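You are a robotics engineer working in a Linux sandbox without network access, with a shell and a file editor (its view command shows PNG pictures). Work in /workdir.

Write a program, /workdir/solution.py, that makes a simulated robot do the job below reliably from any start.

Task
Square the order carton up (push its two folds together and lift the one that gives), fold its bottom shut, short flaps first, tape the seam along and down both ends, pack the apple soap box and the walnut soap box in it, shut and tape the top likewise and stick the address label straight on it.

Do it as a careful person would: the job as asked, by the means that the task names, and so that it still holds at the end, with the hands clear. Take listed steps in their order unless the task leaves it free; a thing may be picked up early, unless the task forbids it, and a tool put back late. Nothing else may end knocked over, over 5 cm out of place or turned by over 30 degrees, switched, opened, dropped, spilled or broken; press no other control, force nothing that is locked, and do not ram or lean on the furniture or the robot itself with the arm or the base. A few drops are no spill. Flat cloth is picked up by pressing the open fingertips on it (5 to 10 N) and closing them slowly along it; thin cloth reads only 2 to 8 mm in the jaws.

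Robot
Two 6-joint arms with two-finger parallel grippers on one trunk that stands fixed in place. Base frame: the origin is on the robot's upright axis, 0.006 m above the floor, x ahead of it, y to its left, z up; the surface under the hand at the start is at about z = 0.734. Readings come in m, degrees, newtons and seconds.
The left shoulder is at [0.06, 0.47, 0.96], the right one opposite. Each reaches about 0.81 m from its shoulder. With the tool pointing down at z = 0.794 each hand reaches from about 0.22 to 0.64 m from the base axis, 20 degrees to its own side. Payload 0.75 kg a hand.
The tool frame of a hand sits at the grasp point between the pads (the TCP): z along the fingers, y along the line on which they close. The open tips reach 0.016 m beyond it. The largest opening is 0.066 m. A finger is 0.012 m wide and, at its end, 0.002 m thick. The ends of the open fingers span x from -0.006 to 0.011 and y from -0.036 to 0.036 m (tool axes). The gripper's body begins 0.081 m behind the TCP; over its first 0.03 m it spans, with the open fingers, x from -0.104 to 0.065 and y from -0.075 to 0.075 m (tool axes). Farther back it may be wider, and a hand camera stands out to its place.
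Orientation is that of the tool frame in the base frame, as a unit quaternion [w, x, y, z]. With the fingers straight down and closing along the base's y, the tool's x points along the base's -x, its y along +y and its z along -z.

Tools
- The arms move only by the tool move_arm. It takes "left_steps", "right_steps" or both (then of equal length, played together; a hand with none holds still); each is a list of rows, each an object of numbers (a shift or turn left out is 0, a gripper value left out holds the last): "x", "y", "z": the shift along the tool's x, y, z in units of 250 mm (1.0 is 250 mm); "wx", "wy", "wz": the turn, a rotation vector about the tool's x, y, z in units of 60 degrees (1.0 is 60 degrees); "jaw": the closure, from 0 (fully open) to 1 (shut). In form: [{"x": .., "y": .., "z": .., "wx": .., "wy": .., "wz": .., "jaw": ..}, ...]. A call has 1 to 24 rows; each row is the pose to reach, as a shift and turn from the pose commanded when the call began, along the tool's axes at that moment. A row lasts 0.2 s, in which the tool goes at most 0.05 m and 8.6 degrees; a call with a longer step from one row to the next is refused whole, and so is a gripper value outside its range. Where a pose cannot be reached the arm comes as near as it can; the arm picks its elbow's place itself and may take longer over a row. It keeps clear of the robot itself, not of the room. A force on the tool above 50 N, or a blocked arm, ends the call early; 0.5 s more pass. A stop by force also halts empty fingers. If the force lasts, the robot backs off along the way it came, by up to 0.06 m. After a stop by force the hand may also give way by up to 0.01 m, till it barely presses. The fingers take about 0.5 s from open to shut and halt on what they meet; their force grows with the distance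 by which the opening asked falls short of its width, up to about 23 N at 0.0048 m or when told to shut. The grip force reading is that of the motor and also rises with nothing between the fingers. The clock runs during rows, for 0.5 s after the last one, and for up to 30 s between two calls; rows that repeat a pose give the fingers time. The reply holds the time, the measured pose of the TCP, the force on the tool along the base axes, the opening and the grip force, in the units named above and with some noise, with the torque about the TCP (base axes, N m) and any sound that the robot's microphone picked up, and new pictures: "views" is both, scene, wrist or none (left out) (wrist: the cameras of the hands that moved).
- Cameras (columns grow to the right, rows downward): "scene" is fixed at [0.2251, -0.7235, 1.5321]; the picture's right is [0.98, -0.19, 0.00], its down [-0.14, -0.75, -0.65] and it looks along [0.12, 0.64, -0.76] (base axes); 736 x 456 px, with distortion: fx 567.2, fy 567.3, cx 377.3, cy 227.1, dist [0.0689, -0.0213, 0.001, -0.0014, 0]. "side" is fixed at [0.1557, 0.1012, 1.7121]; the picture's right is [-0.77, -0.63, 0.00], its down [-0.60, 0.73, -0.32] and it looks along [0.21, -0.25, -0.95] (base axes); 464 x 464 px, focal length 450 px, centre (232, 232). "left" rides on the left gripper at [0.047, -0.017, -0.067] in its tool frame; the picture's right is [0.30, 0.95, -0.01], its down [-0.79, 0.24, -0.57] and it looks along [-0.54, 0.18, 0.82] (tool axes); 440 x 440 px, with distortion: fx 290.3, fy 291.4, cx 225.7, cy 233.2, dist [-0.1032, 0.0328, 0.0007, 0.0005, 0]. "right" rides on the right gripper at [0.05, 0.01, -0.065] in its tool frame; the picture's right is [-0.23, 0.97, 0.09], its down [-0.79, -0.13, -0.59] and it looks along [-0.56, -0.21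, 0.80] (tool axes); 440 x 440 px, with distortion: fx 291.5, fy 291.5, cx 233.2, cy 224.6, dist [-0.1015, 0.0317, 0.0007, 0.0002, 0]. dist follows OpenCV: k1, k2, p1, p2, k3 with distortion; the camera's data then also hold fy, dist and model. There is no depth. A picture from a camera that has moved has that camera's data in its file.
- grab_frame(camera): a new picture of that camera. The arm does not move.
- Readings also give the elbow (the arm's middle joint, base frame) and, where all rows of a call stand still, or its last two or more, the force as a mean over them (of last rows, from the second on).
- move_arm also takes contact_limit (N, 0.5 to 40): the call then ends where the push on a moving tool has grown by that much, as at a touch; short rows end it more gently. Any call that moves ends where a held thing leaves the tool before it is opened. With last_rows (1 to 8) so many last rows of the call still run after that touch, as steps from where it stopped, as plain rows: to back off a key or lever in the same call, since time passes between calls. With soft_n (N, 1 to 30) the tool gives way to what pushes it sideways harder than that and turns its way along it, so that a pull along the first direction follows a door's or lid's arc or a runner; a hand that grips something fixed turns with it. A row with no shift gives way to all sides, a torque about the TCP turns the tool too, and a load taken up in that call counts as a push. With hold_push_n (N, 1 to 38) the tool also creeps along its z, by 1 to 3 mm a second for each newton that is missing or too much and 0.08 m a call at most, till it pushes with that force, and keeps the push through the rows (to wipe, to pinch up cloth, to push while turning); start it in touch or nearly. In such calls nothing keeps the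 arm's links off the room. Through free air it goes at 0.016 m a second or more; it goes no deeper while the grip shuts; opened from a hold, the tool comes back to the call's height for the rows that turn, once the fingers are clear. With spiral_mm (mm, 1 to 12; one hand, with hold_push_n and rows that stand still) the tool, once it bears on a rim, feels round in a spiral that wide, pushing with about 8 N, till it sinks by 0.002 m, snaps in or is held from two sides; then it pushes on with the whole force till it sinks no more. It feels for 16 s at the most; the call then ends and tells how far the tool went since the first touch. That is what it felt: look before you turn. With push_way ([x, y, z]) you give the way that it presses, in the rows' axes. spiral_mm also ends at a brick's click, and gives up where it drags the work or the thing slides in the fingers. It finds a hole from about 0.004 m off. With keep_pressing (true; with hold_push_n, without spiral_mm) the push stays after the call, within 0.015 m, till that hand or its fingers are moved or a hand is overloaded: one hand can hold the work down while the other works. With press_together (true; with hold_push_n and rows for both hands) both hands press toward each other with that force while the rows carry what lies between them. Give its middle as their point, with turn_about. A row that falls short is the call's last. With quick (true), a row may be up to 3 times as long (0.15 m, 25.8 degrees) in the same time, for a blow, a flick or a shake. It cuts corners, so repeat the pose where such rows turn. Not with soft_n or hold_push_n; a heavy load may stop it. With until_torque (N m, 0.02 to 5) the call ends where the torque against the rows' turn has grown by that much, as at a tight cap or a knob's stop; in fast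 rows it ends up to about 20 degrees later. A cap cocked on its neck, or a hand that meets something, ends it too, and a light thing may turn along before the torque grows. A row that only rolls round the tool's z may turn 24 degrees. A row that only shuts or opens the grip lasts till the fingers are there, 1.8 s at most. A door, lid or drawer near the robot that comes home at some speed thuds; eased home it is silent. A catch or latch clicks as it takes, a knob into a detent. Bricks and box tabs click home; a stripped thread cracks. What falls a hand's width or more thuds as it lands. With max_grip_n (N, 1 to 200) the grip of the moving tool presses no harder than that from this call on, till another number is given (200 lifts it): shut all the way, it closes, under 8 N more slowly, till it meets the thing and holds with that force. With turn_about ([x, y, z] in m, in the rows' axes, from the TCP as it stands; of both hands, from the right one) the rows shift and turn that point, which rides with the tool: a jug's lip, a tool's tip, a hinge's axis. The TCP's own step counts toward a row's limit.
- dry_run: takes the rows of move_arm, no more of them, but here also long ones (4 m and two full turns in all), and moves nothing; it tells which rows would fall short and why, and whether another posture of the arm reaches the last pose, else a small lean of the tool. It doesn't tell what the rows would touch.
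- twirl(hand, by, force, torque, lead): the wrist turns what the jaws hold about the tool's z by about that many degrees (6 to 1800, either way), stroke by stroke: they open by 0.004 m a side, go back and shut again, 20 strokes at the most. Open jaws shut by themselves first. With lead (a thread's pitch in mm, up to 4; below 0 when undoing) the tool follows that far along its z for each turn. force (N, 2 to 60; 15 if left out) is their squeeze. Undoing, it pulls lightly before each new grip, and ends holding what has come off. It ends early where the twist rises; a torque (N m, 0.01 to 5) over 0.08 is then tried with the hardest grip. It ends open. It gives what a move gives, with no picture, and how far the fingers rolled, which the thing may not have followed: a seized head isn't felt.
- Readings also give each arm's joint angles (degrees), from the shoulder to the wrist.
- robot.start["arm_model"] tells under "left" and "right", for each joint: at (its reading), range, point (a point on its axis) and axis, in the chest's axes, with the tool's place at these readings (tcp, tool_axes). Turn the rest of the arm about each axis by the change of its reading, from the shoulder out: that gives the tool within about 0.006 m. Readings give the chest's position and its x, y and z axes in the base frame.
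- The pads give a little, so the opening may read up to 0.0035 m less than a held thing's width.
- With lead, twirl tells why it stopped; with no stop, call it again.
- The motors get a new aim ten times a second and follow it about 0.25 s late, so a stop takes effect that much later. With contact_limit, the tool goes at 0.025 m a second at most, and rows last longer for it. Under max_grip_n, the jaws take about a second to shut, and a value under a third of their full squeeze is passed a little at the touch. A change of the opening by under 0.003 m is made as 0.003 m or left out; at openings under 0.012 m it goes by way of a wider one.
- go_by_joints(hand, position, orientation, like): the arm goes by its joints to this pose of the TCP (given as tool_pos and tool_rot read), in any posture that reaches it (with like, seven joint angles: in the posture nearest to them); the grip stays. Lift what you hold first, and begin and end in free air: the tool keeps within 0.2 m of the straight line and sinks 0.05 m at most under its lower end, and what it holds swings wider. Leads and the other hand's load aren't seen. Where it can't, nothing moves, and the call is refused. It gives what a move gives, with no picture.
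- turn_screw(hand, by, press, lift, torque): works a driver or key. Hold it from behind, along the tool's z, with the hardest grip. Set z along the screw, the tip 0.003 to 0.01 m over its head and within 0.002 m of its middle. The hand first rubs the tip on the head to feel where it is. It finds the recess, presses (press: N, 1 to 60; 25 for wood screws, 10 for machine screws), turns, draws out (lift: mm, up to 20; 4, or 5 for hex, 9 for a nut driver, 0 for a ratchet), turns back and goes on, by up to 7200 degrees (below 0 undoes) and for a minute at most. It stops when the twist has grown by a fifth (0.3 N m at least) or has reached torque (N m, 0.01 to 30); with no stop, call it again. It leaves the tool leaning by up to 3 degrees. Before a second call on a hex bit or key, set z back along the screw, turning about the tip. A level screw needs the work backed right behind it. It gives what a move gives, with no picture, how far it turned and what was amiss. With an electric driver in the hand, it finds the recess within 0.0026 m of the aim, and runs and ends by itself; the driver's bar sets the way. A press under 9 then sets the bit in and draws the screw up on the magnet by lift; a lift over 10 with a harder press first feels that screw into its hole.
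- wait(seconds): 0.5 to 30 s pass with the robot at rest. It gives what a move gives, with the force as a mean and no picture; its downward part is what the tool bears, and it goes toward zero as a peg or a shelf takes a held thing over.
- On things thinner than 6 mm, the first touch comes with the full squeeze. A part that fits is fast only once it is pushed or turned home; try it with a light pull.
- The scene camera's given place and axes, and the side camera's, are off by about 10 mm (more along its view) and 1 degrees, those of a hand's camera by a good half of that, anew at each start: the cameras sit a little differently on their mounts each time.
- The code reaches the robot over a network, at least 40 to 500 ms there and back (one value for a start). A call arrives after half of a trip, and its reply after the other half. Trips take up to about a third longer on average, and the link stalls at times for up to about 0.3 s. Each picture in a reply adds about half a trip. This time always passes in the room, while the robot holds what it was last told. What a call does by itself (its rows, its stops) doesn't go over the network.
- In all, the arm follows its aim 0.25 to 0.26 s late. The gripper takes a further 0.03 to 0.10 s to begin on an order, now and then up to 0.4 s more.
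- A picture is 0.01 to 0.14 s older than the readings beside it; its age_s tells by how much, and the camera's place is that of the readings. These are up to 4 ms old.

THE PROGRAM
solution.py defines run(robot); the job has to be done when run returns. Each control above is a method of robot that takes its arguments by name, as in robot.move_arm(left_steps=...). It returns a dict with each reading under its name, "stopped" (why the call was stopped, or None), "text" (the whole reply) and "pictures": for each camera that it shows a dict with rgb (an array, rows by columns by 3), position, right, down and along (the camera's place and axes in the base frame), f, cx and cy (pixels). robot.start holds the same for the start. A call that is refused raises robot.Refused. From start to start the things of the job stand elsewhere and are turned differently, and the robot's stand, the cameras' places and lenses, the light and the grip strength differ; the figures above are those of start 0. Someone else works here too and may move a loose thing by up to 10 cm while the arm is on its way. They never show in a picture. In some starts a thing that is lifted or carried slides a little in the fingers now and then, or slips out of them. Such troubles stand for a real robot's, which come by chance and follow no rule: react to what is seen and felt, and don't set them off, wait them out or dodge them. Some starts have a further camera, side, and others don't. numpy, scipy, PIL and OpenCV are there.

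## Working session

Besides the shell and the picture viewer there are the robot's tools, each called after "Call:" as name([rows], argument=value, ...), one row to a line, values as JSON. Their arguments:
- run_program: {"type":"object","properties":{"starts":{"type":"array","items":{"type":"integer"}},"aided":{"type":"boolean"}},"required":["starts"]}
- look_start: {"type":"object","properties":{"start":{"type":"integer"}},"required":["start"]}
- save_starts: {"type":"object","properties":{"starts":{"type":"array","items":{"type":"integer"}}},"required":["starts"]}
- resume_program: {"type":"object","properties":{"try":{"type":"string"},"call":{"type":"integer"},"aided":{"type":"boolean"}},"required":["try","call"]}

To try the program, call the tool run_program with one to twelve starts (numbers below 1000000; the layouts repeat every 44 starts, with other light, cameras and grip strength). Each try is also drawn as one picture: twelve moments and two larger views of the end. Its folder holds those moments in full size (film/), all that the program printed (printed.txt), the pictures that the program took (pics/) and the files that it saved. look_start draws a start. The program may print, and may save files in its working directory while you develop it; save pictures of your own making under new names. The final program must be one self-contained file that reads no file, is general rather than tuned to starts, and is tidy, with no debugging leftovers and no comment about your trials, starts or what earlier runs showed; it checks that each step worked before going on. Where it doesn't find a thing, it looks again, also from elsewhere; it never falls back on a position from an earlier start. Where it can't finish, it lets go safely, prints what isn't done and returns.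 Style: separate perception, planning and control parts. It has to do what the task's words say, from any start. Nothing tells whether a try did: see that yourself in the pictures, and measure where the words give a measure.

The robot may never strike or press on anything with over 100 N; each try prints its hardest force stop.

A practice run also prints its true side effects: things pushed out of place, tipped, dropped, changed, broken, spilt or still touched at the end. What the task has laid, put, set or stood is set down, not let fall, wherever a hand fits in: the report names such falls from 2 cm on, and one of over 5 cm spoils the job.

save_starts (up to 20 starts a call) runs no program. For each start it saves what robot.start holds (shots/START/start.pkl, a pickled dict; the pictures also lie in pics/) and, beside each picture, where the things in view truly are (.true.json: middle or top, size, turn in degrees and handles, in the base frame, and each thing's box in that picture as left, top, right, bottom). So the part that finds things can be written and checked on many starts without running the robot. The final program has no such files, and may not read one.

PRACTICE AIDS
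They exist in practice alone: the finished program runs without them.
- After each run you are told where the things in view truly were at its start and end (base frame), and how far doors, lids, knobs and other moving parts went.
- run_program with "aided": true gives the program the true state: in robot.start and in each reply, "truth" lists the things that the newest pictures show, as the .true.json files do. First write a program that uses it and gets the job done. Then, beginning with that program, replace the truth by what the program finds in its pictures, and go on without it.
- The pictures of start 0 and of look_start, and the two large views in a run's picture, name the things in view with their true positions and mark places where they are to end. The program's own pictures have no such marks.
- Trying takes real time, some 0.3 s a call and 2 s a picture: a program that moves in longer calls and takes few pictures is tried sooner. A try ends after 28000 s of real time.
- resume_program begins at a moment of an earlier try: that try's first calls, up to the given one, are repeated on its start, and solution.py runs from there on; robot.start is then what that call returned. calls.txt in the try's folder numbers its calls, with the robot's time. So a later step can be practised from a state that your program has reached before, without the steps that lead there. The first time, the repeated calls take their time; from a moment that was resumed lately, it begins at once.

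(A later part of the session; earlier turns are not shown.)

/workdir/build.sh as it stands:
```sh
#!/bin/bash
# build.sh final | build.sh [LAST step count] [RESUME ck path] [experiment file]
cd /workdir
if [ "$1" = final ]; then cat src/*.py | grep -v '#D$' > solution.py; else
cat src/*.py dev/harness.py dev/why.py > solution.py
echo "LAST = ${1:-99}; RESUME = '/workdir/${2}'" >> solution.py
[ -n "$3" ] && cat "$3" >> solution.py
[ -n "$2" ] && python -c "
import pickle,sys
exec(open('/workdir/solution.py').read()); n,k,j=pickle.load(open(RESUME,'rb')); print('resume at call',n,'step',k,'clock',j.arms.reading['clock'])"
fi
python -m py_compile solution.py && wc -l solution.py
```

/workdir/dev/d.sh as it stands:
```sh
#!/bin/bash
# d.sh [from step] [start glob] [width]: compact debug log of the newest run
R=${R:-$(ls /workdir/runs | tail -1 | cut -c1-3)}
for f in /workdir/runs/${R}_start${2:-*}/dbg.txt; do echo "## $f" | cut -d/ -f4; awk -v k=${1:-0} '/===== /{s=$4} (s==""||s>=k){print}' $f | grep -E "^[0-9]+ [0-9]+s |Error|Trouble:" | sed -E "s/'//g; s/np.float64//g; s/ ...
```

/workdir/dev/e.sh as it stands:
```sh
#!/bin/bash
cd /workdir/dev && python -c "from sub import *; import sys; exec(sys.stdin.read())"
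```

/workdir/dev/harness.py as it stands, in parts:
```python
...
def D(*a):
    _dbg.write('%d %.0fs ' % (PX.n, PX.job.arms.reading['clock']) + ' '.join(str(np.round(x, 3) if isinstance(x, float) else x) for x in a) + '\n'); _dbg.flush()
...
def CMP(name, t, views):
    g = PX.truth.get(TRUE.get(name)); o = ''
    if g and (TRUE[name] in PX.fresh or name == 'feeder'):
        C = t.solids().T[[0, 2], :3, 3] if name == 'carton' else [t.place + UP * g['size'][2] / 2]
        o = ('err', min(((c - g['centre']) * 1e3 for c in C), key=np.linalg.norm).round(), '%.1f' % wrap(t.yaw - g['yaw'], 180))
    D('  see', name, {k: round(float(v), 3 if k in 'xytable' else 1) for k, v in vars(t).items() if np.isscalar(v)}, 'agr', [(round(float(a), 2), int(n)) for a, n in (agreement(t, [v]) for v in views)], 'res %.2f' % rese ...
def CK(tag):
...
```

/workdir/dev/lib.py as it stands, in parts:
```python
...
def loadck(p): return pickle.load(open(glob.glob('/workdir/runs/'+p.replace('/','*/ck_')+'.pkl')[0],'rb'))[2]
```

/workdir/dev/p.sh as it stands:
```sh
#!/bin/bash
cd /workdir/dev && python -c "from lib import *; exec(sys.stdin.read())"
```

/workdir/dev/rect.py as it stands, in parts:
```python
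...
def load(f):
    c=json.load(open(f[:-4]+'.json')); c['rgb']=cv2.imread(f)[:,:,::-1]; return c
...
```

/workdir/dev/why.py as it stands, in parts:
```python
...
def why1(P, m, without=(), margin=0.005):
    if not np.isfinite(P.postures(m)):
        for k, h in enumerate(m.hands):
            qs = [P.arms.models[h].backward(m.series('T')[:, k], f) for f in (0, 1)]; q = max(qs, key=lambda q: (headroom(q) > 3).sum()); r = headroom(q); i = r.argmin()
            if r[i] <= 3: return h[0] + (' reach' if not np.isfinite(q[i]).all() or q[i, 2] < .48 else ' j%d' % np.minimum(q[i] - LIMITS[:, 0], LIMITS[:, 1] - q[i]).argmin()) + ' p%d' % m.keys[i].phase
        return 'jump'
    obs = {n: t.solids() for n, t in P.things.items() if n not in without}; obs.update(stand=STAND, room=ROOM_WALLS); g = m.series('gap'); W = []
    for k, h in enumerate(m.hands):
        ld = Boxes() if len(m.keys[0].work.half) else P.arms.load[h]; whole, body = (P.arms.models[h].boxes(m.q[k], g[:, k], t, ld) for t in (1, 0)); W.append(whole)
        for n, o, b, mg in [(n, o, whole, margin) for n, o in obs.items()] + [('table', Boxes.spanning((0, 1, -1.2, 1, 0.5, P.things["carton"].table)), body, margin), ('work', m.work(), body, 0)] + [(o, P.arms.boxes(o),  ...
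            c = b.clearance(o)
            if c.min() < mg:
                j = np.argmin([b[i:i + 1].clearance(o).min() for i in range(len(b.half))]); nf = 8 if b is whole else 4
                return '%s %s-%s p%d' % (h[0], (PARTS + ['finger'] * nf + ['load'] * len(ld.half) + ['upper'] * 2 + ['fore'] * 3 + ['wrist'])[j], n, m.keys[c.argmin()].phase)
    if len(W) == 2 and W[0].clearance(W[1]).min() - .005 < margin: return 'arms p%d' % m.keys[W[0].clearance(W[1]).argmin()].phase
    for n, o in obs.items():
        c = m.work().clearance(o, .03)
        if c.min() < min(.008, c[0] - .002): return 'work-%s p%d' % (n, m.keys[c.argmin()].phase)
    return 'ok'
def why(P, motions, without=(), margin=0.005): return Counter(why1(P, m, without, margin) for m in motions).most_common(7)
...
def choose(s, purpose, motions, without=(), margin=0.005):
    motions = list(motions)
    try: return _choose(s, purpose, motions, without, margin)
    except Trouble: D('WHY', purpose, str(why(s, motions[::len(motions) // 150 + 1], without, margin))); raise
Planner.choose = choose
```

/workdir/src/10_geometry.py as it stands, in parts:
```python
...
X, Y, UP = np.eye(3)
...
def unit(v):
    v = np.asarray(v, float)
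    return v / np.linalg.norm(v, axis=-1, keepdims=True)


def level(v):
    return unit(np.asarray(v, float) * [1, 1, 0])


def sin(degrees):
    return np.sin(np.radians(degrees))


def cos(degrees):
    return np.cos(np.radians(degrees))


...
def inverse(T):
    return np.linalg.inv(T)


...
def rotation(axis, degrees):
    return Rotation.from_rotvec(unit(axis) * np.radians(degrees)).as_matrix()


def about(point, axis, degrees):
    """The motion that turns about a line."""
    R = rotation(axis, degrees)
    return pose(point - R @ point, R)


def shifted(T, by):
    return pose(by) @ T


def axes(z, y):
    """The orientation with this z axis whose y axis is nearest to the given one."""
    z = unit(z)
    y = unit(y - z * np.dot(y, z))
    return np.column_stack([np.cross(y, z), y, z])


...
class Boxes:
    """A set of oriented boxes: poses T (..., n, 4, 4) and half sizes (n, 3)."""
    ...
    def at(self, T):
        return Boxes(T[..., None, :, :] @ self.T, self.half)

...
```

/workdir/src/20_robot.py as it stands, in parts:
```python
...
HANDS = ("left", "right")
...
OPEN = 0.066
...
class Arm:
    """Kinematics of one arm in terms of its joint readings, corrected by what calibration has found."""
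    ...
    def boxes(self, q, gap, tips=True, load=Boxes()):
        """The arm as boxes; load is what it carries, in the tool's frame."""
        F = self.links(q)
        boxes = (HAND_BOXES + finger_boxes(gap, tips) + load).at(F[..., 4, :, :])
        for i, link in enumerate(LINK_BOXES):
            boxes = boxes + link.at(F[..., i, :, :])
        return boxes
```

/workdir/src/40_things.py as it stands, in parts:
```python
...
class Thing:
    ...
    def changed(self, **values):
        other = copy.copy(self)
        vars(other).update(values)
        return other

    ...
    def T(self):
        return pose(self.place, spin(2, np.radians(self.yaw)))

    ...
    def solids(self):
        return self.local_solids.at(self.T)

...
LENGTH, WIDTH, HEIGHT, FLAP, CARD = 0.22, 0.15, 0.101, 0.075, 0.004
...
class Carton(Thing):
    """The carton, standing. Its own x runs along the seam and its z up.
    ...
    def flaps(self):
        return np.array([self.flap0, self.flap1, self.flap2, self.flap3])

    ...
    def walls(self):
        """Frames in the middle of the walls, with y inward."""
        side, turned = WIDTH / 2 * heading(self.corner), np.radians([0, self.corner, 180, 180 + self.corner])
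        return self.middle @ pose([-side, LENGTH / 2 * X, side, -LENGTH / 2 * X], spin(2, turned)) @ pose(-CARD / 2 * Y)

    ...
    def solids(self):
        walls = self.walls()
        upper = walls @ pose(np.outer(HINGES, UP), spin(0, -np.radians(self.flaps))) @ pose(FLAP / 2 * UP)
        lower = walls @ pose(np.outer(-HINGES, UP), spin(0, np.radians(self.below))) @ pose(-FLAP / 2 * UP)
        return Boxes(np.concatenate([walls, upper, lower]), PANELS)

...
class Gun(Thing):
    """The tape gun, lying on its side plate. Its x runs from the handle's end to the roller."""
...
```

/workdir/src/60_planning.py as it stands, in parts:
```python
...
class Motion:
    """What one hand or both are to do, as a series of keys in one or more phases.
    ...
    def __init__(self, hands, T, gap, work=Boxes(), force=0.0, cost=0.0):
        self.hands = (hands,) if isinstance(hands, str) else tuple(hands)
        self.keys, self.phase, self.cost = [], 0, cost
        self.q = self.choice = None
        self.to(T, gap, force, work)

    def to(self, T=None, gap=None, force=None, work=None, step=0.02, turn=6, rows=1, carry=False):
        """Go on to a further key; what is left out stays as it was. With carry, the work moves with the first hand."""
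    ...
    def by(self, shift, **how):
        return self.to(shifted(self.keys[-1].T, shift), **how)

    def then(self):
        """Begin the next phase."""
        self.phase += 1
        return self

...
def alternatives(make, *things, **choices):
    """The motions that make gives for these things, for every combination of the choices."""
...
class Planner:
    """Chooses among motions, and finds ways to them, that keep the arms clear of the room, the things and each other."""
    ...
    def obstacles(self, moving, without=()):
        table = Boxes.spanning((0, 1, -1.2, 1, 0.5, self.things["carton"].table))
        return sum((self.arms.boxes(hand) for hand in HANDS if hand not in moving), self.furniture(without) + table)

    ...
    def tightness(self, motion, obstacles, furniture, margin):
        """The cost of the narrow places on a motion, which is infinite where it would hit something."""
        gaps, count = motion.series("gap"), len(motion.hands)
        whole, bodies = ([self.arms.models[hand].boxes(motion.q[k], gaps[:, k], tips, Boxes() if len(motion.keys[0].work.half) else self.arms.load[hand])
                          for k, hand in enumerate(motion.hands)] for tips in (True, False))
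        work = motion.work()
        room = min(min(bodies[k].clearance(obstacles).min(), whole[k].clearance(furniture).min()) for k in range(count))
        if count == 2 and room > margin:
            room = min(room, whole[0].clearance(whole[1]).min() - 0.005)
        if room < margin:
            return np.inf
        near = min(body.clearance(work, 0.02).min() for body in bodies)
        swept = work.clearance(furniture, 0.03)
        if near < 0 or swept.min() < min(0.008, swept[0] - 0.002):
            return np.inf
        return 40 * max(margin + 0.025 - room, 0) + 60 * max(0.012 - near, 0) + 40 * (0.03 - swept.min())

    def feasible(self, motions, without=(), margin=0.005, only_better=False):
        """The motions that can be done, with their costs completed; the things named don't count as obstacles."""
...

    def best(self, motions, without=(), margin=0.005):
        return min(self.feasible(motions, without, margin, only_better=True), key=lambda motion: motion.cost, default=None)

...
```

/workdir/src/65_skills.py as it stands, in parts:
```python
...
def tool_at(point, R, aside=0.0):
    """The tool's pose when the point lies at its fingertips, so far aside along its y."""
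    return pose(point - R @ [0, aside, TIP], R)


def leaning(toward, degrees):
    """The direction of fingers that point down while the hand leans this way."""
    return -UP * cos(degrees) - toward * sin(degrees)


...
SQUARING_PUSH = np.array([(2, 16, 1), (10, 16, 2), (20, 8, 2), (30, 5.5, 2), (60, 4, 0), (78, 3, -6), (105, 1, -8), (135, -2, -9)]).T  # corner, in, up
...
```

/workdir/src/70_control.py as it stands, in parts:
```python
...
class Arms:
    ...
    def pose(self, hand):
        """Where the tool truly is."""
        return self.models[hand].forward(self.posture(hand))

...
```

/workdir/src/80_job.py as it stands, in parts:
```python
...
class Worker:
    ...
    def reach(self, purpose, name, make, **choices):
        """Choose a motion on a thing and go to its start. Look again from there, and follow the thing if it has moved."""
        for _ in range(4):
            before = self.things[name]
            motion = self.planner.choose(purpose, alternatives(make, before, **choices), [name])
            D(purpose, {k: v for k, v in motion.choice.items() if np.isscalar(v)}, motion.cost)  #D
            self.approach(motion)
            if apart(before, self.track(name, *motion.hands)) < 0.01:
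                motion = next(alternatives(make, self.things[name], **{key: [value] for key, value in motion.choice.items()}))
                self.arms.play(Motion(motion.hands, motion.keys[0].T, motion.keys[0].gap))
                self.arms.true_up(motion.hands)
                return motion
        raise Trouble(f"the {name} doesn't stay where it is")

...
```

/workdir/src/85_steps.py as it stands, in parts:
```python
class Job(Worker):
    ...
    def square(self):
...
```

```bash
cd /workdir && dev/e.sh <<'EOF'
cut(65,"SQUARING_LEAN = 20","def squaring_plan",'''SQUARING_PUSH = np.array([(10, 16, 2), (20, 8, 2), (30, 5, 1), (60, 3, -0.5), (90, 3, -1.5)]).T  # at a corner angle: in and up (N)


def squaring(carton, along, lean, swing, roll, until, raised=0.0):
    """The left fingertips stop the one fold while the outer pad of the right hand pushes the other toward it and lifts it.

    A first, short stroke pushes on the cut edge of the upper wall, where the flat carton gives. The second takes the
    fold from lower down and brings it upright; then the right hand's inner fingertip takes over on top, the left
    hand gives way, and the walls are pressed over, so that they spring back to about square.
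    Phases: down beside the folds; push and lift a little; on to the end; off.
    """
    u, v = carton.T[:3, :2].T
    out, short, foot = rotation(UP, swing) @ -u, until <= 60, carton.place + along * v

    def fold(corner):
        return foot + (LENGTH / 2 + WIDTH * cos(corner)) * u + (CARD + WIDTH * sin(corner)) * UP

    def stop(corner, away=0 * UP):
        return tool_at(foot - (LENGTH / 2 + 0.003) * u + 0.001 * UP + away, axes(leaning(out, max(lean, corner - 52)), roll * out))

    def pushing(corner, clear=0.0, above=0.0, hard=1.0):
        offset = (0.0011 + raised) * UP if short else (CARD * sin(corner) - 0.012 * min(cos(corner), 0.36)) * u - (0.012 + CARD * cos(corner)) * UP
        pad = tool_at(fold(corner) + offset + clear * u + above * UP, axes(leaning(u, 20), -u), -OPEN / 2)
        push, lift = (np.interp(corner, SQUARING_PUSH[0], row) for row in SQUARING_PUSH[1:])
        forces = np.array([push * u - UP * np.interp(corner, (30, 60), (4, 1)), lift * UP - push * u]) * hard * (not clear)
        return dict(T=[stop(corner, above * UP - clear / 2 * u), pad], force=forces, work=carton.changed(corner=corner).solids())

    def pressing(corner, left, tilt=2, force=7):
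        tip = tool_at(fold(corner) + 0.005 * UP - 0.059 * u, axes(leaning(u, tilt), -u), OPEN / 2)
        forces = [0 * UP, -force * (UP + u * np.interp(corner, (90, 135), (0.4, -0.4)))]
        return dict(T=[left, tip], force=forces, work=carton.changed(corner=corner).solids())

    motion = Motion(HANDS, gap=(0, OPEN), **pushing(carton.corner, 0.012, 0.05), cost=10 * abs(along) + 0.02 * abs(lean - 30) + 0.015 * swing)
    motion.to(**pushing(carton.corner, 0.012), step=0.01).to(force=[-3 * UP, 0 * UP], rows=2).then()
    motion.to(**pushing(carton.corner), rows=10 if short else 5).to(rows=2)
    for corner in (5, 10, 20, 30, 40):
        motion.to(**pushing(max(corner, carton.corner)), step=0.005)
    motion.then()
    for corner in np.linspace(max(50, carton.corner), until, 2 if short else 5):
        motion.to(**pushing(corner), step=0.008)
    if short:
        return motion.then().to(**pushing(40, hard=0), step=0.008).to(**pushing(22, hard=0), step=0.008).to(**pushing(22, 0.012, 0.06))
    away = stop(0, 0.15 * UP - 0.05 * u)
    motion.to(**pressing(until, stop(until), 14), rows=4).to(**pressing(until, stop(until)), rows=3)
    motion.to(**pressing(until, stop(until, 0.004 * UP - 0.018 * u)), rows=3).to(**pressing(until, away), step=0.03)
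    for corner in (100, 110, 120, 130, 137):
        motion.to(**pressing(corner, away), step=0.009)
    motion.then()
    for corner, force in ((120, 5), (105, 4), (92, 3), (80, 1)):
        motion.to(**pressing(corner, away, force=force), step=0.012)
    return motion.by([0 * UP, 0.06 * UP], force=0)


SQUARING_CHOICES = dict(along=(0, -0.03, 0.03), lean=(30, 24, 45), swing=(0, 25), roll=(1, -1), until=[88])


''')
sub(40,"tint = (-3, -0.88), (-0.9, 0.3), (0, 9)","tint = (-3, -0.7), (-0.9, 0.3), (0, 9)")
EOF
./build.sh 3 runs/049_start3/ck_sq0.pkl
```

```text
resume at call 115 step 2 clock 186.5
1763 solution.py
```

Call:
resume_program(try="049_start3", call=115, aided=true)

```text
start 3: the program ran to its end; ended at 229 s after 30 calls; force stops 0; side effects: none; picture: runs/051_start3/film.png
truly, at the start (base frame, m): order carton middle [0.403, -0.085, 0.739], turned -82.0 degrees; apple soap box middle [0.366, 0.352, 0.752], turned -157.0 degrees; order carton inside top [0.359, -0.091, 0.816], turned -82.0 degrees; walnut soap box middle [0.364, 0.217, 0.752], turned 119.0 degrees; address label middle [0.533, 0.14, 0.813], turned -75.0 degrees; order carton left bottom flap middle [0.314, -0.062, 0.746], turned to 0.0 degrees (shut 90.0, open 0.0); order carton left wall middle [0.398, -0.05, 0.746], turned to 2.0 degrees (shut 90.0, open 0.0); order carton front bottom flap middle [0.316, -0.098, 0.739], turned to 0.0 degrees (shut 90.0, open 0.0); order carton left top flap middle [0.482, -0.038, 0.746], turned to 0.0 degrees (shut 90.0, open 0.0); order carton front top flap middle [0.491, -0.072, 0.739], turned to 0.0 degrees (shut 90.0, open 0.0); order carton back bottom flap middle [0.337, -0.246, 0.748], turned to 0.0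 degrees (shut 90.0, open 0.0); order carton back wall middle [0.425, -0.233, 0.748], turned to 178.0 degrees (shut 90.0, open 0.0); label feeder middle [0.558, 0.146, 0.775], turned -75.0 degrees; order carton right bottom flap middle [0.346, -0.28, 0.742], turned to -0.0 degrees (shut 90.0, open 0.0); order carton right wall middle [0.43, -0.268, 0.742], turned to 2.0 degrees (shut 90.0, open 0.0); order carton back top flap middle [0.513, -0.22, 0.748], turned to 0.0 degrees (shut 90.0, open 0.0)
truly, at the end (base frame, m): apple soap box middle [0.366, 0.352, 0.752], turned -157.0 degrees; walnut soap box middle [0.54, 0.317, 0.752], turned 119.0 degrees; address label middle [0.533, 0.14, 0.813], turned -75.0 degrees; order carton back wall middle [0.363, -0.102, 0.893], turned to 90.9 degrees (shut 90.0, open 0.0); order carton left wall middle [0.356, 0.01, 0.816], turned to 89.1 degrees (shut 90.0, open 0.0); order carton left bottom flap middle [0.272, 0.006, 0.816], turned to 0.0 degrees (shut 90.0, open 0.0); order carton back bottom flap middle [0.274, -0.107, 0.893], turned to 0.0 degrees (shut 90.0, open 0.0); order carton back top flap middle [0.451, -0.098, 0.893], turned to -0.8 degrees (shut 90.0, open 0.0); order carton left top flap middle [0.441, 0.014, 0.816], turned to 1.0 degrees (shut 90.0, open 0.0); order carton right wall middle [0.369, -0.213, 0.816], turned to 89.1 degrees (shut 90.0, open 0.0); order carton right bottom flap middle [0.284, -0.218, 0.816], turned to -0.0 degrees (shut 90.0, open 0.0); order carton right top flap middle [0.453, -0.208, 0.816], turned to -0.0 degrees (shut 90.0, open 0.0); label feeder middle [0.558, 0.146, 0.775], turned -75.0 degrees; order carton front bottom flap middle [0.274, -0.105, 0.739], turned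 to 0.2 degrees (shut 90.0, open 0.0); order carton front top flap middle [0.451, -0.095, 0.739], turned to 0.4 degrees (shut 90.0, open 0.0); red tape gun middle [0.504, -0.495, 0.766], turned 11.0 degrees
truly, parts that move: order carton left bottom flap turns from 90 (shut) to 0 (open) degrees: 0 at the start, 0 to 0 on the way, 0 at the end; order carton left wall turns from 90 (shut) to 0 (open) degrees: 2 at the start, 2 to 135 on the way, 89.1 at the end; order carton front bottom flap turns from 90 (shut) to 0 (open) degrees: 0 at the start, 0 to 0.2 on the way, 0.2 at the end; order carton left top flap turns from 90 (shut) to 0 (open) degrees: 0 at the start, 0 to 3.4 on the way, 1 at the end; order carton front top flap turns from 90 (shut) to 0 (open) degrees: 0 at the start, 0 to 0.4 on the way, 0.4 at the end; order carton back bottom flap turns from 90 (shut) to 0 (open) degrees: 0 at the start, 0 to 0 on the way, 0 at the end; order carton back wall turns from 90 (shut) to 0 (open) degrees: 178 at the start, 45 to 178 on the way, 90.9 at the end; order carton right bottom flap turns from 90 (shut) to 0 (open) degrees: -0 at the start, -0 to -0 on the way, -0 at the end
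clock 228 calls 145 cpu 3
```

```bash
cd /workdir && dev/d.sh 0 '*' 190 | tail -14
```

```text
121 191s see carton {x:.359 y:-.078 yaw:-85.8 corner:22.2 f0:.5 f1:.3 f2:-2.7 f3:-2.1} agr [(.7 136) (.83 203) (.76 46) (.68 58)] res .97 err [-1. 1. 1.] .2
127 199s l [.351 .051 .751] err [1. 1. 2.] 0deg F [-4.1 4.1 8.8] gap .0
127 199s r [ .377 -.31 .808] err [ 1. -. .] 0deg F [.8 .9 2.6] gap .066
128 204s l [.353 .044 .75 ] err [ 2. -. 1.] 0deg F [-1.0 5.8 6.0] gap .0
128 204s r [ .374 -.271 .851] err [1. 4. 2.] 2deg F [-.3 -2.6 -3.5] gap .066
132 204s >> lw=41 (order ca [.362 -.076 .739] -86.0 0)
132 204s wider -.004
136 223s l [.347 .095 .897] err [ . . -2.] 0deg F [-.1 -.7 -4.1] gap .0
136 223s r [ .365 -.062 .868] err [ 7. -9. 6.] 1deg F [-6.3 -10.9 18.7] gap .065
140 223s >> ltf=3 lw=135 (order ca [.37 -.087 .739] -88.0 0)
145 228s see carton {x:.363 y:-.098 yaw:-86.4 corner:88.2 f0:.5 f1:-1.2 f2:-2.4 f3:1.2} agr [(.73 157) (.69 223) (.45 40) (.56 53)] res .74 err [1. 2. 1.] .6
145 228s >> lw=89 (order ca [.362 -.1 .739] -87.0 0)
145 228s CK sq0
145 228s CK 3
```

```bash
cd /workdir
cat > src/66_skills2.py <<'EOF'


def wall_for(hand, carton, walls):
    """Of two opposite walls, the one on this hand's side."""
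    return max(walls, key=lambda wall: carton.walls()[wall, 1, 1] * Arm(hand).sign)


def turning_over(carton, styles, walls, turn, goal, height):
    """The open fingertips squeeze two opposite walls, and turn the carton over in the air about the line between them.

    A hand's style is its roll, and its tilt about its two fingertips at the start and at the end. goal is where the
    middle of the carton is to be, and by how much it is to be turned about the vertical.
    Phases: squeeze; lift; turn and set down; off.
    """
    middle, axis = carton.middle[:3, 3], level(carton.walls()[wall_for("right", carton, walls), :3, 1])
    place, yaw = goal

    def key(part, at, clear=0.0):
        moved, T, forces = pose(at - middle) @ about(middle, UP, part * yaw) @ about(middle, axis, part * turn), [], []
        for hand, (roll, *tilts) in styles.items():
            wall = carton.walls()[wall_for(hand, carton, walls)]
            inward = wall[:3, 1]
            line = unit(np.cross(UP, inward))
            R = axes(rotation(line, np.interp(part, (0, 1), tilts)) @ inward, roll * line)
            T.append(moved @ tool_at(wall[:3, 3] - (0.004 + clear) * inward, R))
            forces.append(moved[:3, :3] @ inward * (0 if clear else 7))
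        return dict(T=T, force=forces, work=carton.solids().at(moved))

    cost = 2 * height + sum(0.01 * (abs(first) + abs(last)) for _, first, last in styles.values())
    motion = Motion(styles, gap=0.06, **key(0, middle, 0.035), cost=cost)
    motion.to(**key(0, middle, 0.003), step=0.01).to(**key(0, middle), rows=6).to(rows=2).then()
    motion.to(**key(0, middle + 0.03 * UP), step=0.004).then()
    for part in np.linspace(0, 1, abs(turn) // 15 + 1):
        motion.to(**key(part, (middle + part * (place - middle)) * [1, 1, 0] + (carton.table + height) * UP), step=0.01, turn=4)
    motion.to(**key(1, place + 0.015 * UP), step=0.01).to(**key(1, place - 0.002 * UP), step=0.004).then()
    return motion.to(**key(1, place, 0.002), rows=6).to(**key(1, place, 0.035), step=0.012)


TURNING_STYLES = list(product((1, -1), (15, 35), (-30, -10, 15, 35)))


def carrying(carton, hand, flap, lean, roll, goal):
    """Phases: down over an upright flap; with the carton hanging by it to the goal; off."""
    panel = carton.solids().T[4 + flap]
    grasp = panel @ pose((FLAP / 2 - 0.015) * UP, axes(leaning(X, lean), roll * Y))
    there = goal.T @ inverse(carton.T) @ grasp
    motion = Motion(hand, shifted(grasp, 0.055 * UP), 0.035, carton.solids(), cost=0.01 * abs(lean) + 0.5 * (flap % 2))
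    motion.to(grasp, step=0.012).then().by(0.025 * UP, gap=0, step=0.005, carry=True)
    motion.to(shifted(there, 0.025 * UP), step=0.01, turn=3, carry=True).to(there, step=0.005, carry=True)
    return motion.then().by(0.055 * UP, gap=0.035)


def folding(carton, styles, flaps):
    """Each hand lays its outer pad on one of two opposite flaps, and they fold them in together.

    The short flaps are pressed far into the carton, so that they spring back to level. A hand's style is its roll,
    its lean outward and along the crease, and its place along the crease. Phases: down; fold; ease off.
    """
    short = flaps == SHORT
    hinges = {hand: carton.hinges()[wall_for(hand, carton, flaps)] for hand in styles}
    gap = 0.034

    def key(angle, hard=1.0, clear=0.0, above=0.0):
        T, forces = [], []
        for hand, (roll, lean, sideways, along) in styles.items():
            crease, inward, _, hinge = hinges[hand][:3].T
            crease = crease * np.sign(crease @ Y) * -Arm(hand).sign
            bend = max(angle, min(carton.flaps[wall_for(hand, carton, flaps)], 85))
            push = cos(bend) * inward - sin(bend) * UP
            lever = np.interp(bend, (100, 140), (0.05, 0.037)) if short else 0.052
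            spot = hinge + along * crease + lever * (cos(bend) * UP + sin(bend) * inward) - (0.003 + clear) * push + above * UP
            R = rotation(np.cross(UP, crease), sideways) @ axes(leaning(-inward, np.interp(bend, (100, 140), (lean, 2))), roll * inward)
            T.append(tool_at(spot, R, -roll * gap / 2))
            forces.append(hard * (0.2 if short else 0.33) / lever * (push - crease * cos(bend) * along / (WIDTH / 2 - 0.7 * lever * sin(bend))))
        return dict(T=T, force=forces, gap=gap, work=carton.changed(**{f"flap{k}": angle for k in flaps}).solids())

    cost = sum(0.01 * (lean + abs(sideways)) + 15 * along for _, lean, sideways, along in styles.values())
    motion = Motion(styles, **key(0, 0, 0.012, 0.05), cost=cost)
    motion.to(**key(0, 0, 0.012), step=0.012).then().to(**key(0, 0), rows=3).to(**key(10), rows=5)
    for angle in range(20, 101 if short else 91, 10):
        motion.to(**key(angle), rows=2)
    if short:
        gap = 0.016
        for angle in (110, 125, 140, 152):
            motion.to(**key(angle), rows=3)
    motion.then()
    for angle, hard in ((135, 0.6), (115, 0.3), (90, 0)) if short else ((70, 0.4), (52, 0)):
        motion.to(**key(angle, hard), rows=3)
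    return motion.by(0.06 * UP)


FOLDING_STYLES = {SHORT: list(product((1, -1), (20, 28), (0, -8, 8), [0])),
                  LONG: list(product((1, -1), (15, 30, 42), (0, 15, 30), (0.025, 0.045)))}


def gun_grip(pivot, roll=1):
    """The tool's pose on the tape gun's handle."""
    return pose((-0.05, -0.0175, 0.03), axes(leaning(-X, pivot), roll * Y))


def taping(carton, grip, first, last):
    """The roller starts on one end wall, goes up it, along the seam and down the other end wall, where the tape is cut.

    The handle's slope (from level and ahead) goes from first to last.
    Phases: onto the wall; up and along a part of the seam; on and down; cut; off.
    """
    ahead = carton.T[:3, 0] * np.sign(carton.T[1, 0])
    top, end = carton.middle[:3, 3] + (HEIGHT + CARD) / 2 * UP, LENGTH / 2 + CARD

    def key(along, down, facing, slope, press=0.0, pull=0.0, clear=0.0):
        def direction(degrees):
            return cos(degrees) * ahead + sin(degrees) * UP

        R = axes(np.cross(UP, ahead), direction(slope + 90))
        gun = pose(top + along * ahead - down * UP + (0.0125 + clear) * direction(facing) - R @ Gun.roller, R)
        return dict(T=gun @ grip, force=pull * direction(facing - 90) - press * direction(facing), work=carton.solids() + Gun.local_solids[1:].at(gun))

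    motion = Motion("right", gap=0, **key(-end, TAPE_END, 180, first, clear=0.03))
    motion.to(**key(-end, TAPE_END, 180, first), step=0.008).to(**key(-end, TAPE_END, 180, first, 5), rows=4).to(rows=2).then()
    motion.to(**key(-end, 0, 180, first, 5, 2), step=0.006)
    for facing in (150, 120, 90):
        motion.to(**key(-end, 0, facing, first, 5, 2), rows=2)
    motion.to(**key(-0.02, 0, 90, 85, 7, 2), step=0.008).then().to(**key(end, 0, 90, last, 7, 2), step=0.008)
    for facing in (60, 30, 0):
        motion.to(**key(end, 0, facing, last, 5, 2), rows=2)
    motion.to(**key(end, TAPE_END, 0, last, 5, 2), step=0.006).then()
    motion.to(**key(end, TAPE_END, 0, 42, 5), turn=2).then()
    return motion.to(**key(end, TAPE_END, 0, 42, clear=0.03), step=0.008)
EOF
dev/e.sh <<'EOF'
sub(40,"HINGES = ","SHORT, LONG = (1, 3), (0, 2)\nTAPE_END = 0.055  # how far the tape runs down each end\nHINGES = ")
EOF
dev/p.sh <<'EOF'
j=loadck('051/3'); P=j.planner
for n in list(j.things):
    if n!='carton': del j.things[n]
j.arms.boxes=lambda h:Boxes()
for roll,piv in ((1,0),(1,35),(-1,0),(-1,35),(-1,65)):
  print('roll',roll,'pivot',piv)
  for az in (90,105,120,135,150,165):
    o=[]
    for x,y in ((.36,-.06),(.42,-.06),(.36,-.14),(.42,-.14)):
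      r=[]
      for below in (0,90):
        c=Carton(x,y,az,.738).changed(below=below,flap0=90,flap1=90,flap2=90,flap3=90)
        r.append(why1(P,taping(c,gun_grip(piv,roll),90,28),['carton']).replace('r ','').replace(' p',''))
      o.append('%-26s'%'/'.join(r))
    print(' ',az,*o)
EOF
```

```text
roll 1 pivot 0
  90 reach2/reach2              reach2/reach2              reach2/reach2              reach2/reach2             
  105 reach2/reach2              reach2/reach2              finger-work2/rail-stand2   finger-work1/j30          
  120 j30/j30                    j30/j30                    jump/j31                   j31/j31                   
  135 j31/j31                    j31/j31                    j32/j51                    j32/j32                   
  150 j32/j52                    j32/j52                    j32/j32                    j32/j52                   
  165 j32/j32                    j52/j52                    j32/j52                    j52/j52                   
roll 1 pivot 35
  90 reach2/reach2              reach2/reach2              reach2/reach2              reach2/reach2             
  105 reach2/reach2              reach2/reach2              reach2/reach2              reach2/reach2             
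  120 reach2/reach2              reach2/reach2              j51/j51                    j51/jump                  
  135 j51/jump                   j31/j51                    j51/jump                   jump/jump                 
  150 jump/jump                  j52/jump                   j52/jump                   jump/jump                 
  165 jump/jump                  j52/jump                   jump/jump                  jump/jump                 
roll -1 pivot 0
  90 reach2/reach2              reach2/reach2              reach2/reach2              reach2/reach2             
  105 reach2/reach2              reach2/reach2              finger-work2/rail-stand2   finger-work1/finger-work2 
  120 finger-work1/rail-stand2   finger-work2/rail-stand2   finger-work1/rail-stand2   finger-work2/rail-stand2  
  135 finger-work2/rail-stand2   finger-work1/rail-stand2   finger-work1/rail-stand2   finger-work1/rail-stand2  
  150 finger-work2/rail-stand2   finger-work1/rail-stand2   finger-work2/rail-stand2   finger-work1/rail-stand2  
  165 finger-work2/rail-stand2   finger-work1/rail-stand2   finger-work2/rail-stand2   finger-work2/rail-stand2  
roll -1 pivot 35
  90 reach2/reach2              reach2/reach2              reach2/reach2              reach2/reach2             
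  105 reach2/reach2              reach2/reach2              reach2/reach2              reach2/reach2             
  120 reach2/reach2              reach2/reach2              finger-work2/jump          finger-work2/finger-work2 
  135 finger-work2/finger-work2  finger-work2/finger-work2  finger-work2/finger-work2  finger-work2/finger-work2 
  150 finger-work2/finger-work2  finger-work2/finger-work2  finger-work2/jump          finger-work2/jump         
  165 finger-work2/jump          finger-work2/jump          finger-work2/jump          jump/jump                 
roll -1 pivot 65
  90 reach2/reach2              reach2/reach2              reach2/reach2              reach2/reach2             
  105 reach2/reach2              reach2/reach2              reach2/reach2              reach2/reach2             
  120 reach2/reach2              reach2/reach2              reach2/reach2              reach2/reach2             
  135 reach2/reach2              reach2/reach2              reach2/finger-work2        reach2/finger-work2       
  150 finger-work2/finger-work2  reach1/finger-work2        finger-work2/finger-work2  finger-work2/finger-work2 
  165 reach1/finger-work2        reach0/reach0              finger-work2/finger-work2  reach0/finger-work2       
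```

```bash
cd /workdir && dev/e.sh <<'EOF'
sub(60,"self.q = self.choice = None","self.q, self.choice, self.load = None, None, {}")
sub(60,'''        whole, bodies = ([self.arms.models[hand].boxes(motion.q[k], gaps[:, k], tips, Boxes() if len(motion.keys[0].work.half) else self.arms.load[hand])
                          for k, hand in enumerate(motion.hands)] for tips in (True, False))
        work = motion.work()
''','''        work, load = motion.work(), {**self.arms.load, **motion.load}
        whole, bodies = ([self.arms.models[hand].boxes(motion.q[k], gaps[:, k], tips, load[hand] if tips or not len(work.half) else Boxes())
                          for k, hand in enumerate(motion.hands)] for tips in (True, False))
''')
sub(60,"for hand in HANDS if hand not in moving)","for hand in HANDS if hand not in (*moving, *without))")
sub(60,"    def best(self","""    def options(self, make, name, thing, **choices):
        \"\"\"The alternatives of a motion. Where each hand has its styles, only the best of either hand are paired.\"\"\"
        if "styles" not in choices:
            yield from alternatives(make, thing, **choices)
            return
        styles = choices.pop("styles")
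        for values in product(*choices.values()):
            choice, best = {key: [value] for key, value in zip(choices, values)}, []
            for hand in HANDS:
                alone = alternatives(make, thing, styles=[{hand: style} for style in styles] * all(best), **choice)
                best.append([motion.choice["styles"] for motion in sorted(self.feasible(alone, (name, *HANDS)), key=lambda m: m.cost)[:4]])
            yield from alternatives(make, thing, styles=[{**left, **right} for left, right in product(*best)], **choice)

    def best(self""")
sub(80,"self.planner.choose(purpose, alternatives(make, before, **choices), [name])","self.planner.choose(purpose, self.planner.options(make, name, before, **choices), [name])")
sub(80,"if np.isscalar(v)}","if np.isscalar(v) or k == 'styles'}")
sub(66,", work=carton.solids() + Gun.local_solids[1:].at(gun))",", work=carton.solids())")
sub(66,'''clear=0.03))
    motion.to(**key(-end''','''clear=0.03))
    motion.load["right"] = Gun.local_solids.at(inverse(grip))
    motion.to(**key(-end''')
sub(66,'''def gun_grip(pivot, roll=1):''','''def gun_grip(pivot):''')
sub(66,"pose((-0.05, -0.0175, 0.03), axes(leaning(-X, pivot), roll * Y))","pose((-0.034, -0.0175, 0.028), axes(leaning(-X, pivot), -Y))")
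sub('why.py',"ld = Boxes() if len(m.keys[0].work.half) else P.arms.load[h]; whole, body = (P.arms.models[h].boxes(m.q[k], g[:, k], t, ld) for t in (1, 0))","ld = m.load.get(h, P.arms.load[h]); l0 = Boxes() if len(m.keys[0].work.half) else ld; whole, body = (P.arms.models[h].boxes(m.q[k], g[:, k], t, ld if t else l0) for t in (1, 0))")
sub('why.py',"['load'] * len(ld.half)","['load'] * len((ld if b is whole else l0).half)")
sub('why.py',"for o in HANDS if o not in m.hands]","for o in HANDS if o not in (*m.hands, *without)]")
sub('why.py',"Planner.choose = choose","""Planner.choose = choose
_options = Planner.options
def whyalone(P, make, name, thing, styles, **c): return [why(P, alternatives(make, thing, styles=[{h: s} for s in styles], **{k: v[:2] for k, v in c.items()}), (name, *HANDS))[:4] for h in HANDS]
def options(s, make, name, thing, **c):
    L = list(_options(s, make, name, thing, **c))
    if not L and 'styles' in c and sys._getframe(1).f_code.co_name == 'reach': D('WHY alone', str(whyalone(s, make, name, thing, **c)))
    return L
Planner.options = options""")
EOF
cat > /tmp/pre.py <<'EOF'
j=loadck('051/3'); P=j.planner
for n in list(j.things):
    if n!='carton': del j.things[n]
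j.arms.boxes=lambda h:Boxes()
XY=((.36,-.02),(.36,-.08),(.42,-.08),(.36,-.14),(.42,-.14))
def table(f,azs=(105,120,135,150,165),w=16):
  for az in azs: print(' ',az,*[('%-'+str(w)+'s')%'/'.join(f(Carton(x,y,az,.738).changed(below=b)) for b in (0,90)) for x,y in XY])
def cost(ms):
    m=P.best(ms,['carton']); return '%.1f'%m.cost if m else '-'
SHUT=dict(flap0=90,flap1=90,flap2=90,flap3=90)
EOF
(cat /tmp/pre.py; cat <<'EOF'
for piv in (20,40,65):
  print('pivot',piv)
  table(lambda c: why1(P,taping(c.changed(**SHUT),gun_grip(piv),90,28),['carton']).replace('r ','').replace(' p',''),w=20)
for fl in (SHORT,LONG):
  print(fl); table(lambda c: cost(P.options(folding,'carton',c.changed(flap1=90*(fl==LONG),flap3=90*(fl==LONG)),styles=FOLDING_STYLES[fl],flaps=[fl])))
EOF
) | dev/p.sh
```

```text
pivot 20
  105 reach2/reach2        reach2/reach2        reach2/reach2        reach2/reach2        reach2/reach2       
  120 reach2/reach2        ok/rail-stand2       jump/rail-stand2     jump/rail-stand2     jump/rail-stand2    
  135 jump/rail-stand2     jump/rail-stand2     jump/rail-stand2     jump/rail-stand2     jump/rail-stand2    
  150 jump/load-stand4     jump/load-stand4     jump/rail-stand2     jump/load-stand4     jump/rail-stand2    
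  165 jump/load-stand4     jump/load-stand4     ok/rail-stand2       jump/load-stand4     ok/rail-stand2      
pivot 40
  105 reach2/reach2        reach2/reach2        reach2/reach2        reach2/reach2        reach2/reach2       
  120 reach2/reach2        reach2/reach2        reach2/reach2        ok/ok                ok/ok               
  135 reach2/reach2        ok/load-stand2       ok/ok                ok/load-stand2       ok/ok               
  150 ok/load-stand4       ok/load-stand4       ok/ok                ok/load-stand4       ok/ok               
  165 ok/load-stand4       ok/jump              ok/jump              ok/jump              ok/jump             
pivot 65
  105 reach2/reach2        reach2/reach2        reach2/reach2        reach2/reach2        reach2/reach2       
  120 reach2/reach2        reach2/reach2        reach2/reach2        reach2/reach2        reach2/reach2       
  135 reach2/reach2        reach2/reach2        reach2/reach2        ok/load-stand2       ok/ok               
  150 reach2/reach2        ok/load-stand4       reach1/ok            ok/load-stand4       ok/ok               
  165 reach0/load-stand4   ok/load-stand4       reach0/reach0        ok/load-stand4       reach0/ok           
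(1, 3)
  105 2.0/2.0          2.1/2.0          2.3/2.1          -/-              -/-             
  120 2.1/2.1          2.1/2.1          2.2/2.1          -/2.6            -/-             
  135 2.4/2.1          2.2/2.1          -/2.2            -/-              -/-             
  150 -/-              -/2.2            -/-              -/-              -/-             
  165 -/-              -/-              -/-              -/-              -/-             
(0, 2)
  105 2.2/2.2          2.2/2.2          -/-              -/-              -/-             
  120 2.6/2.5          2.1/2.6          2.1/2.1          2.2/2.1          -/2.7           
  135 2.5/2.8          2.5/2.5          2.0/2.0          2.1/2.1          2.3/2.1         
  150 2.8/2.7          2.5/2.8          2.0/2.5          2.1/2.6          2.1/2.0         
  165 -/-              -/-              2.6/2.7          2.8/2.8          2.8/2.6         
```

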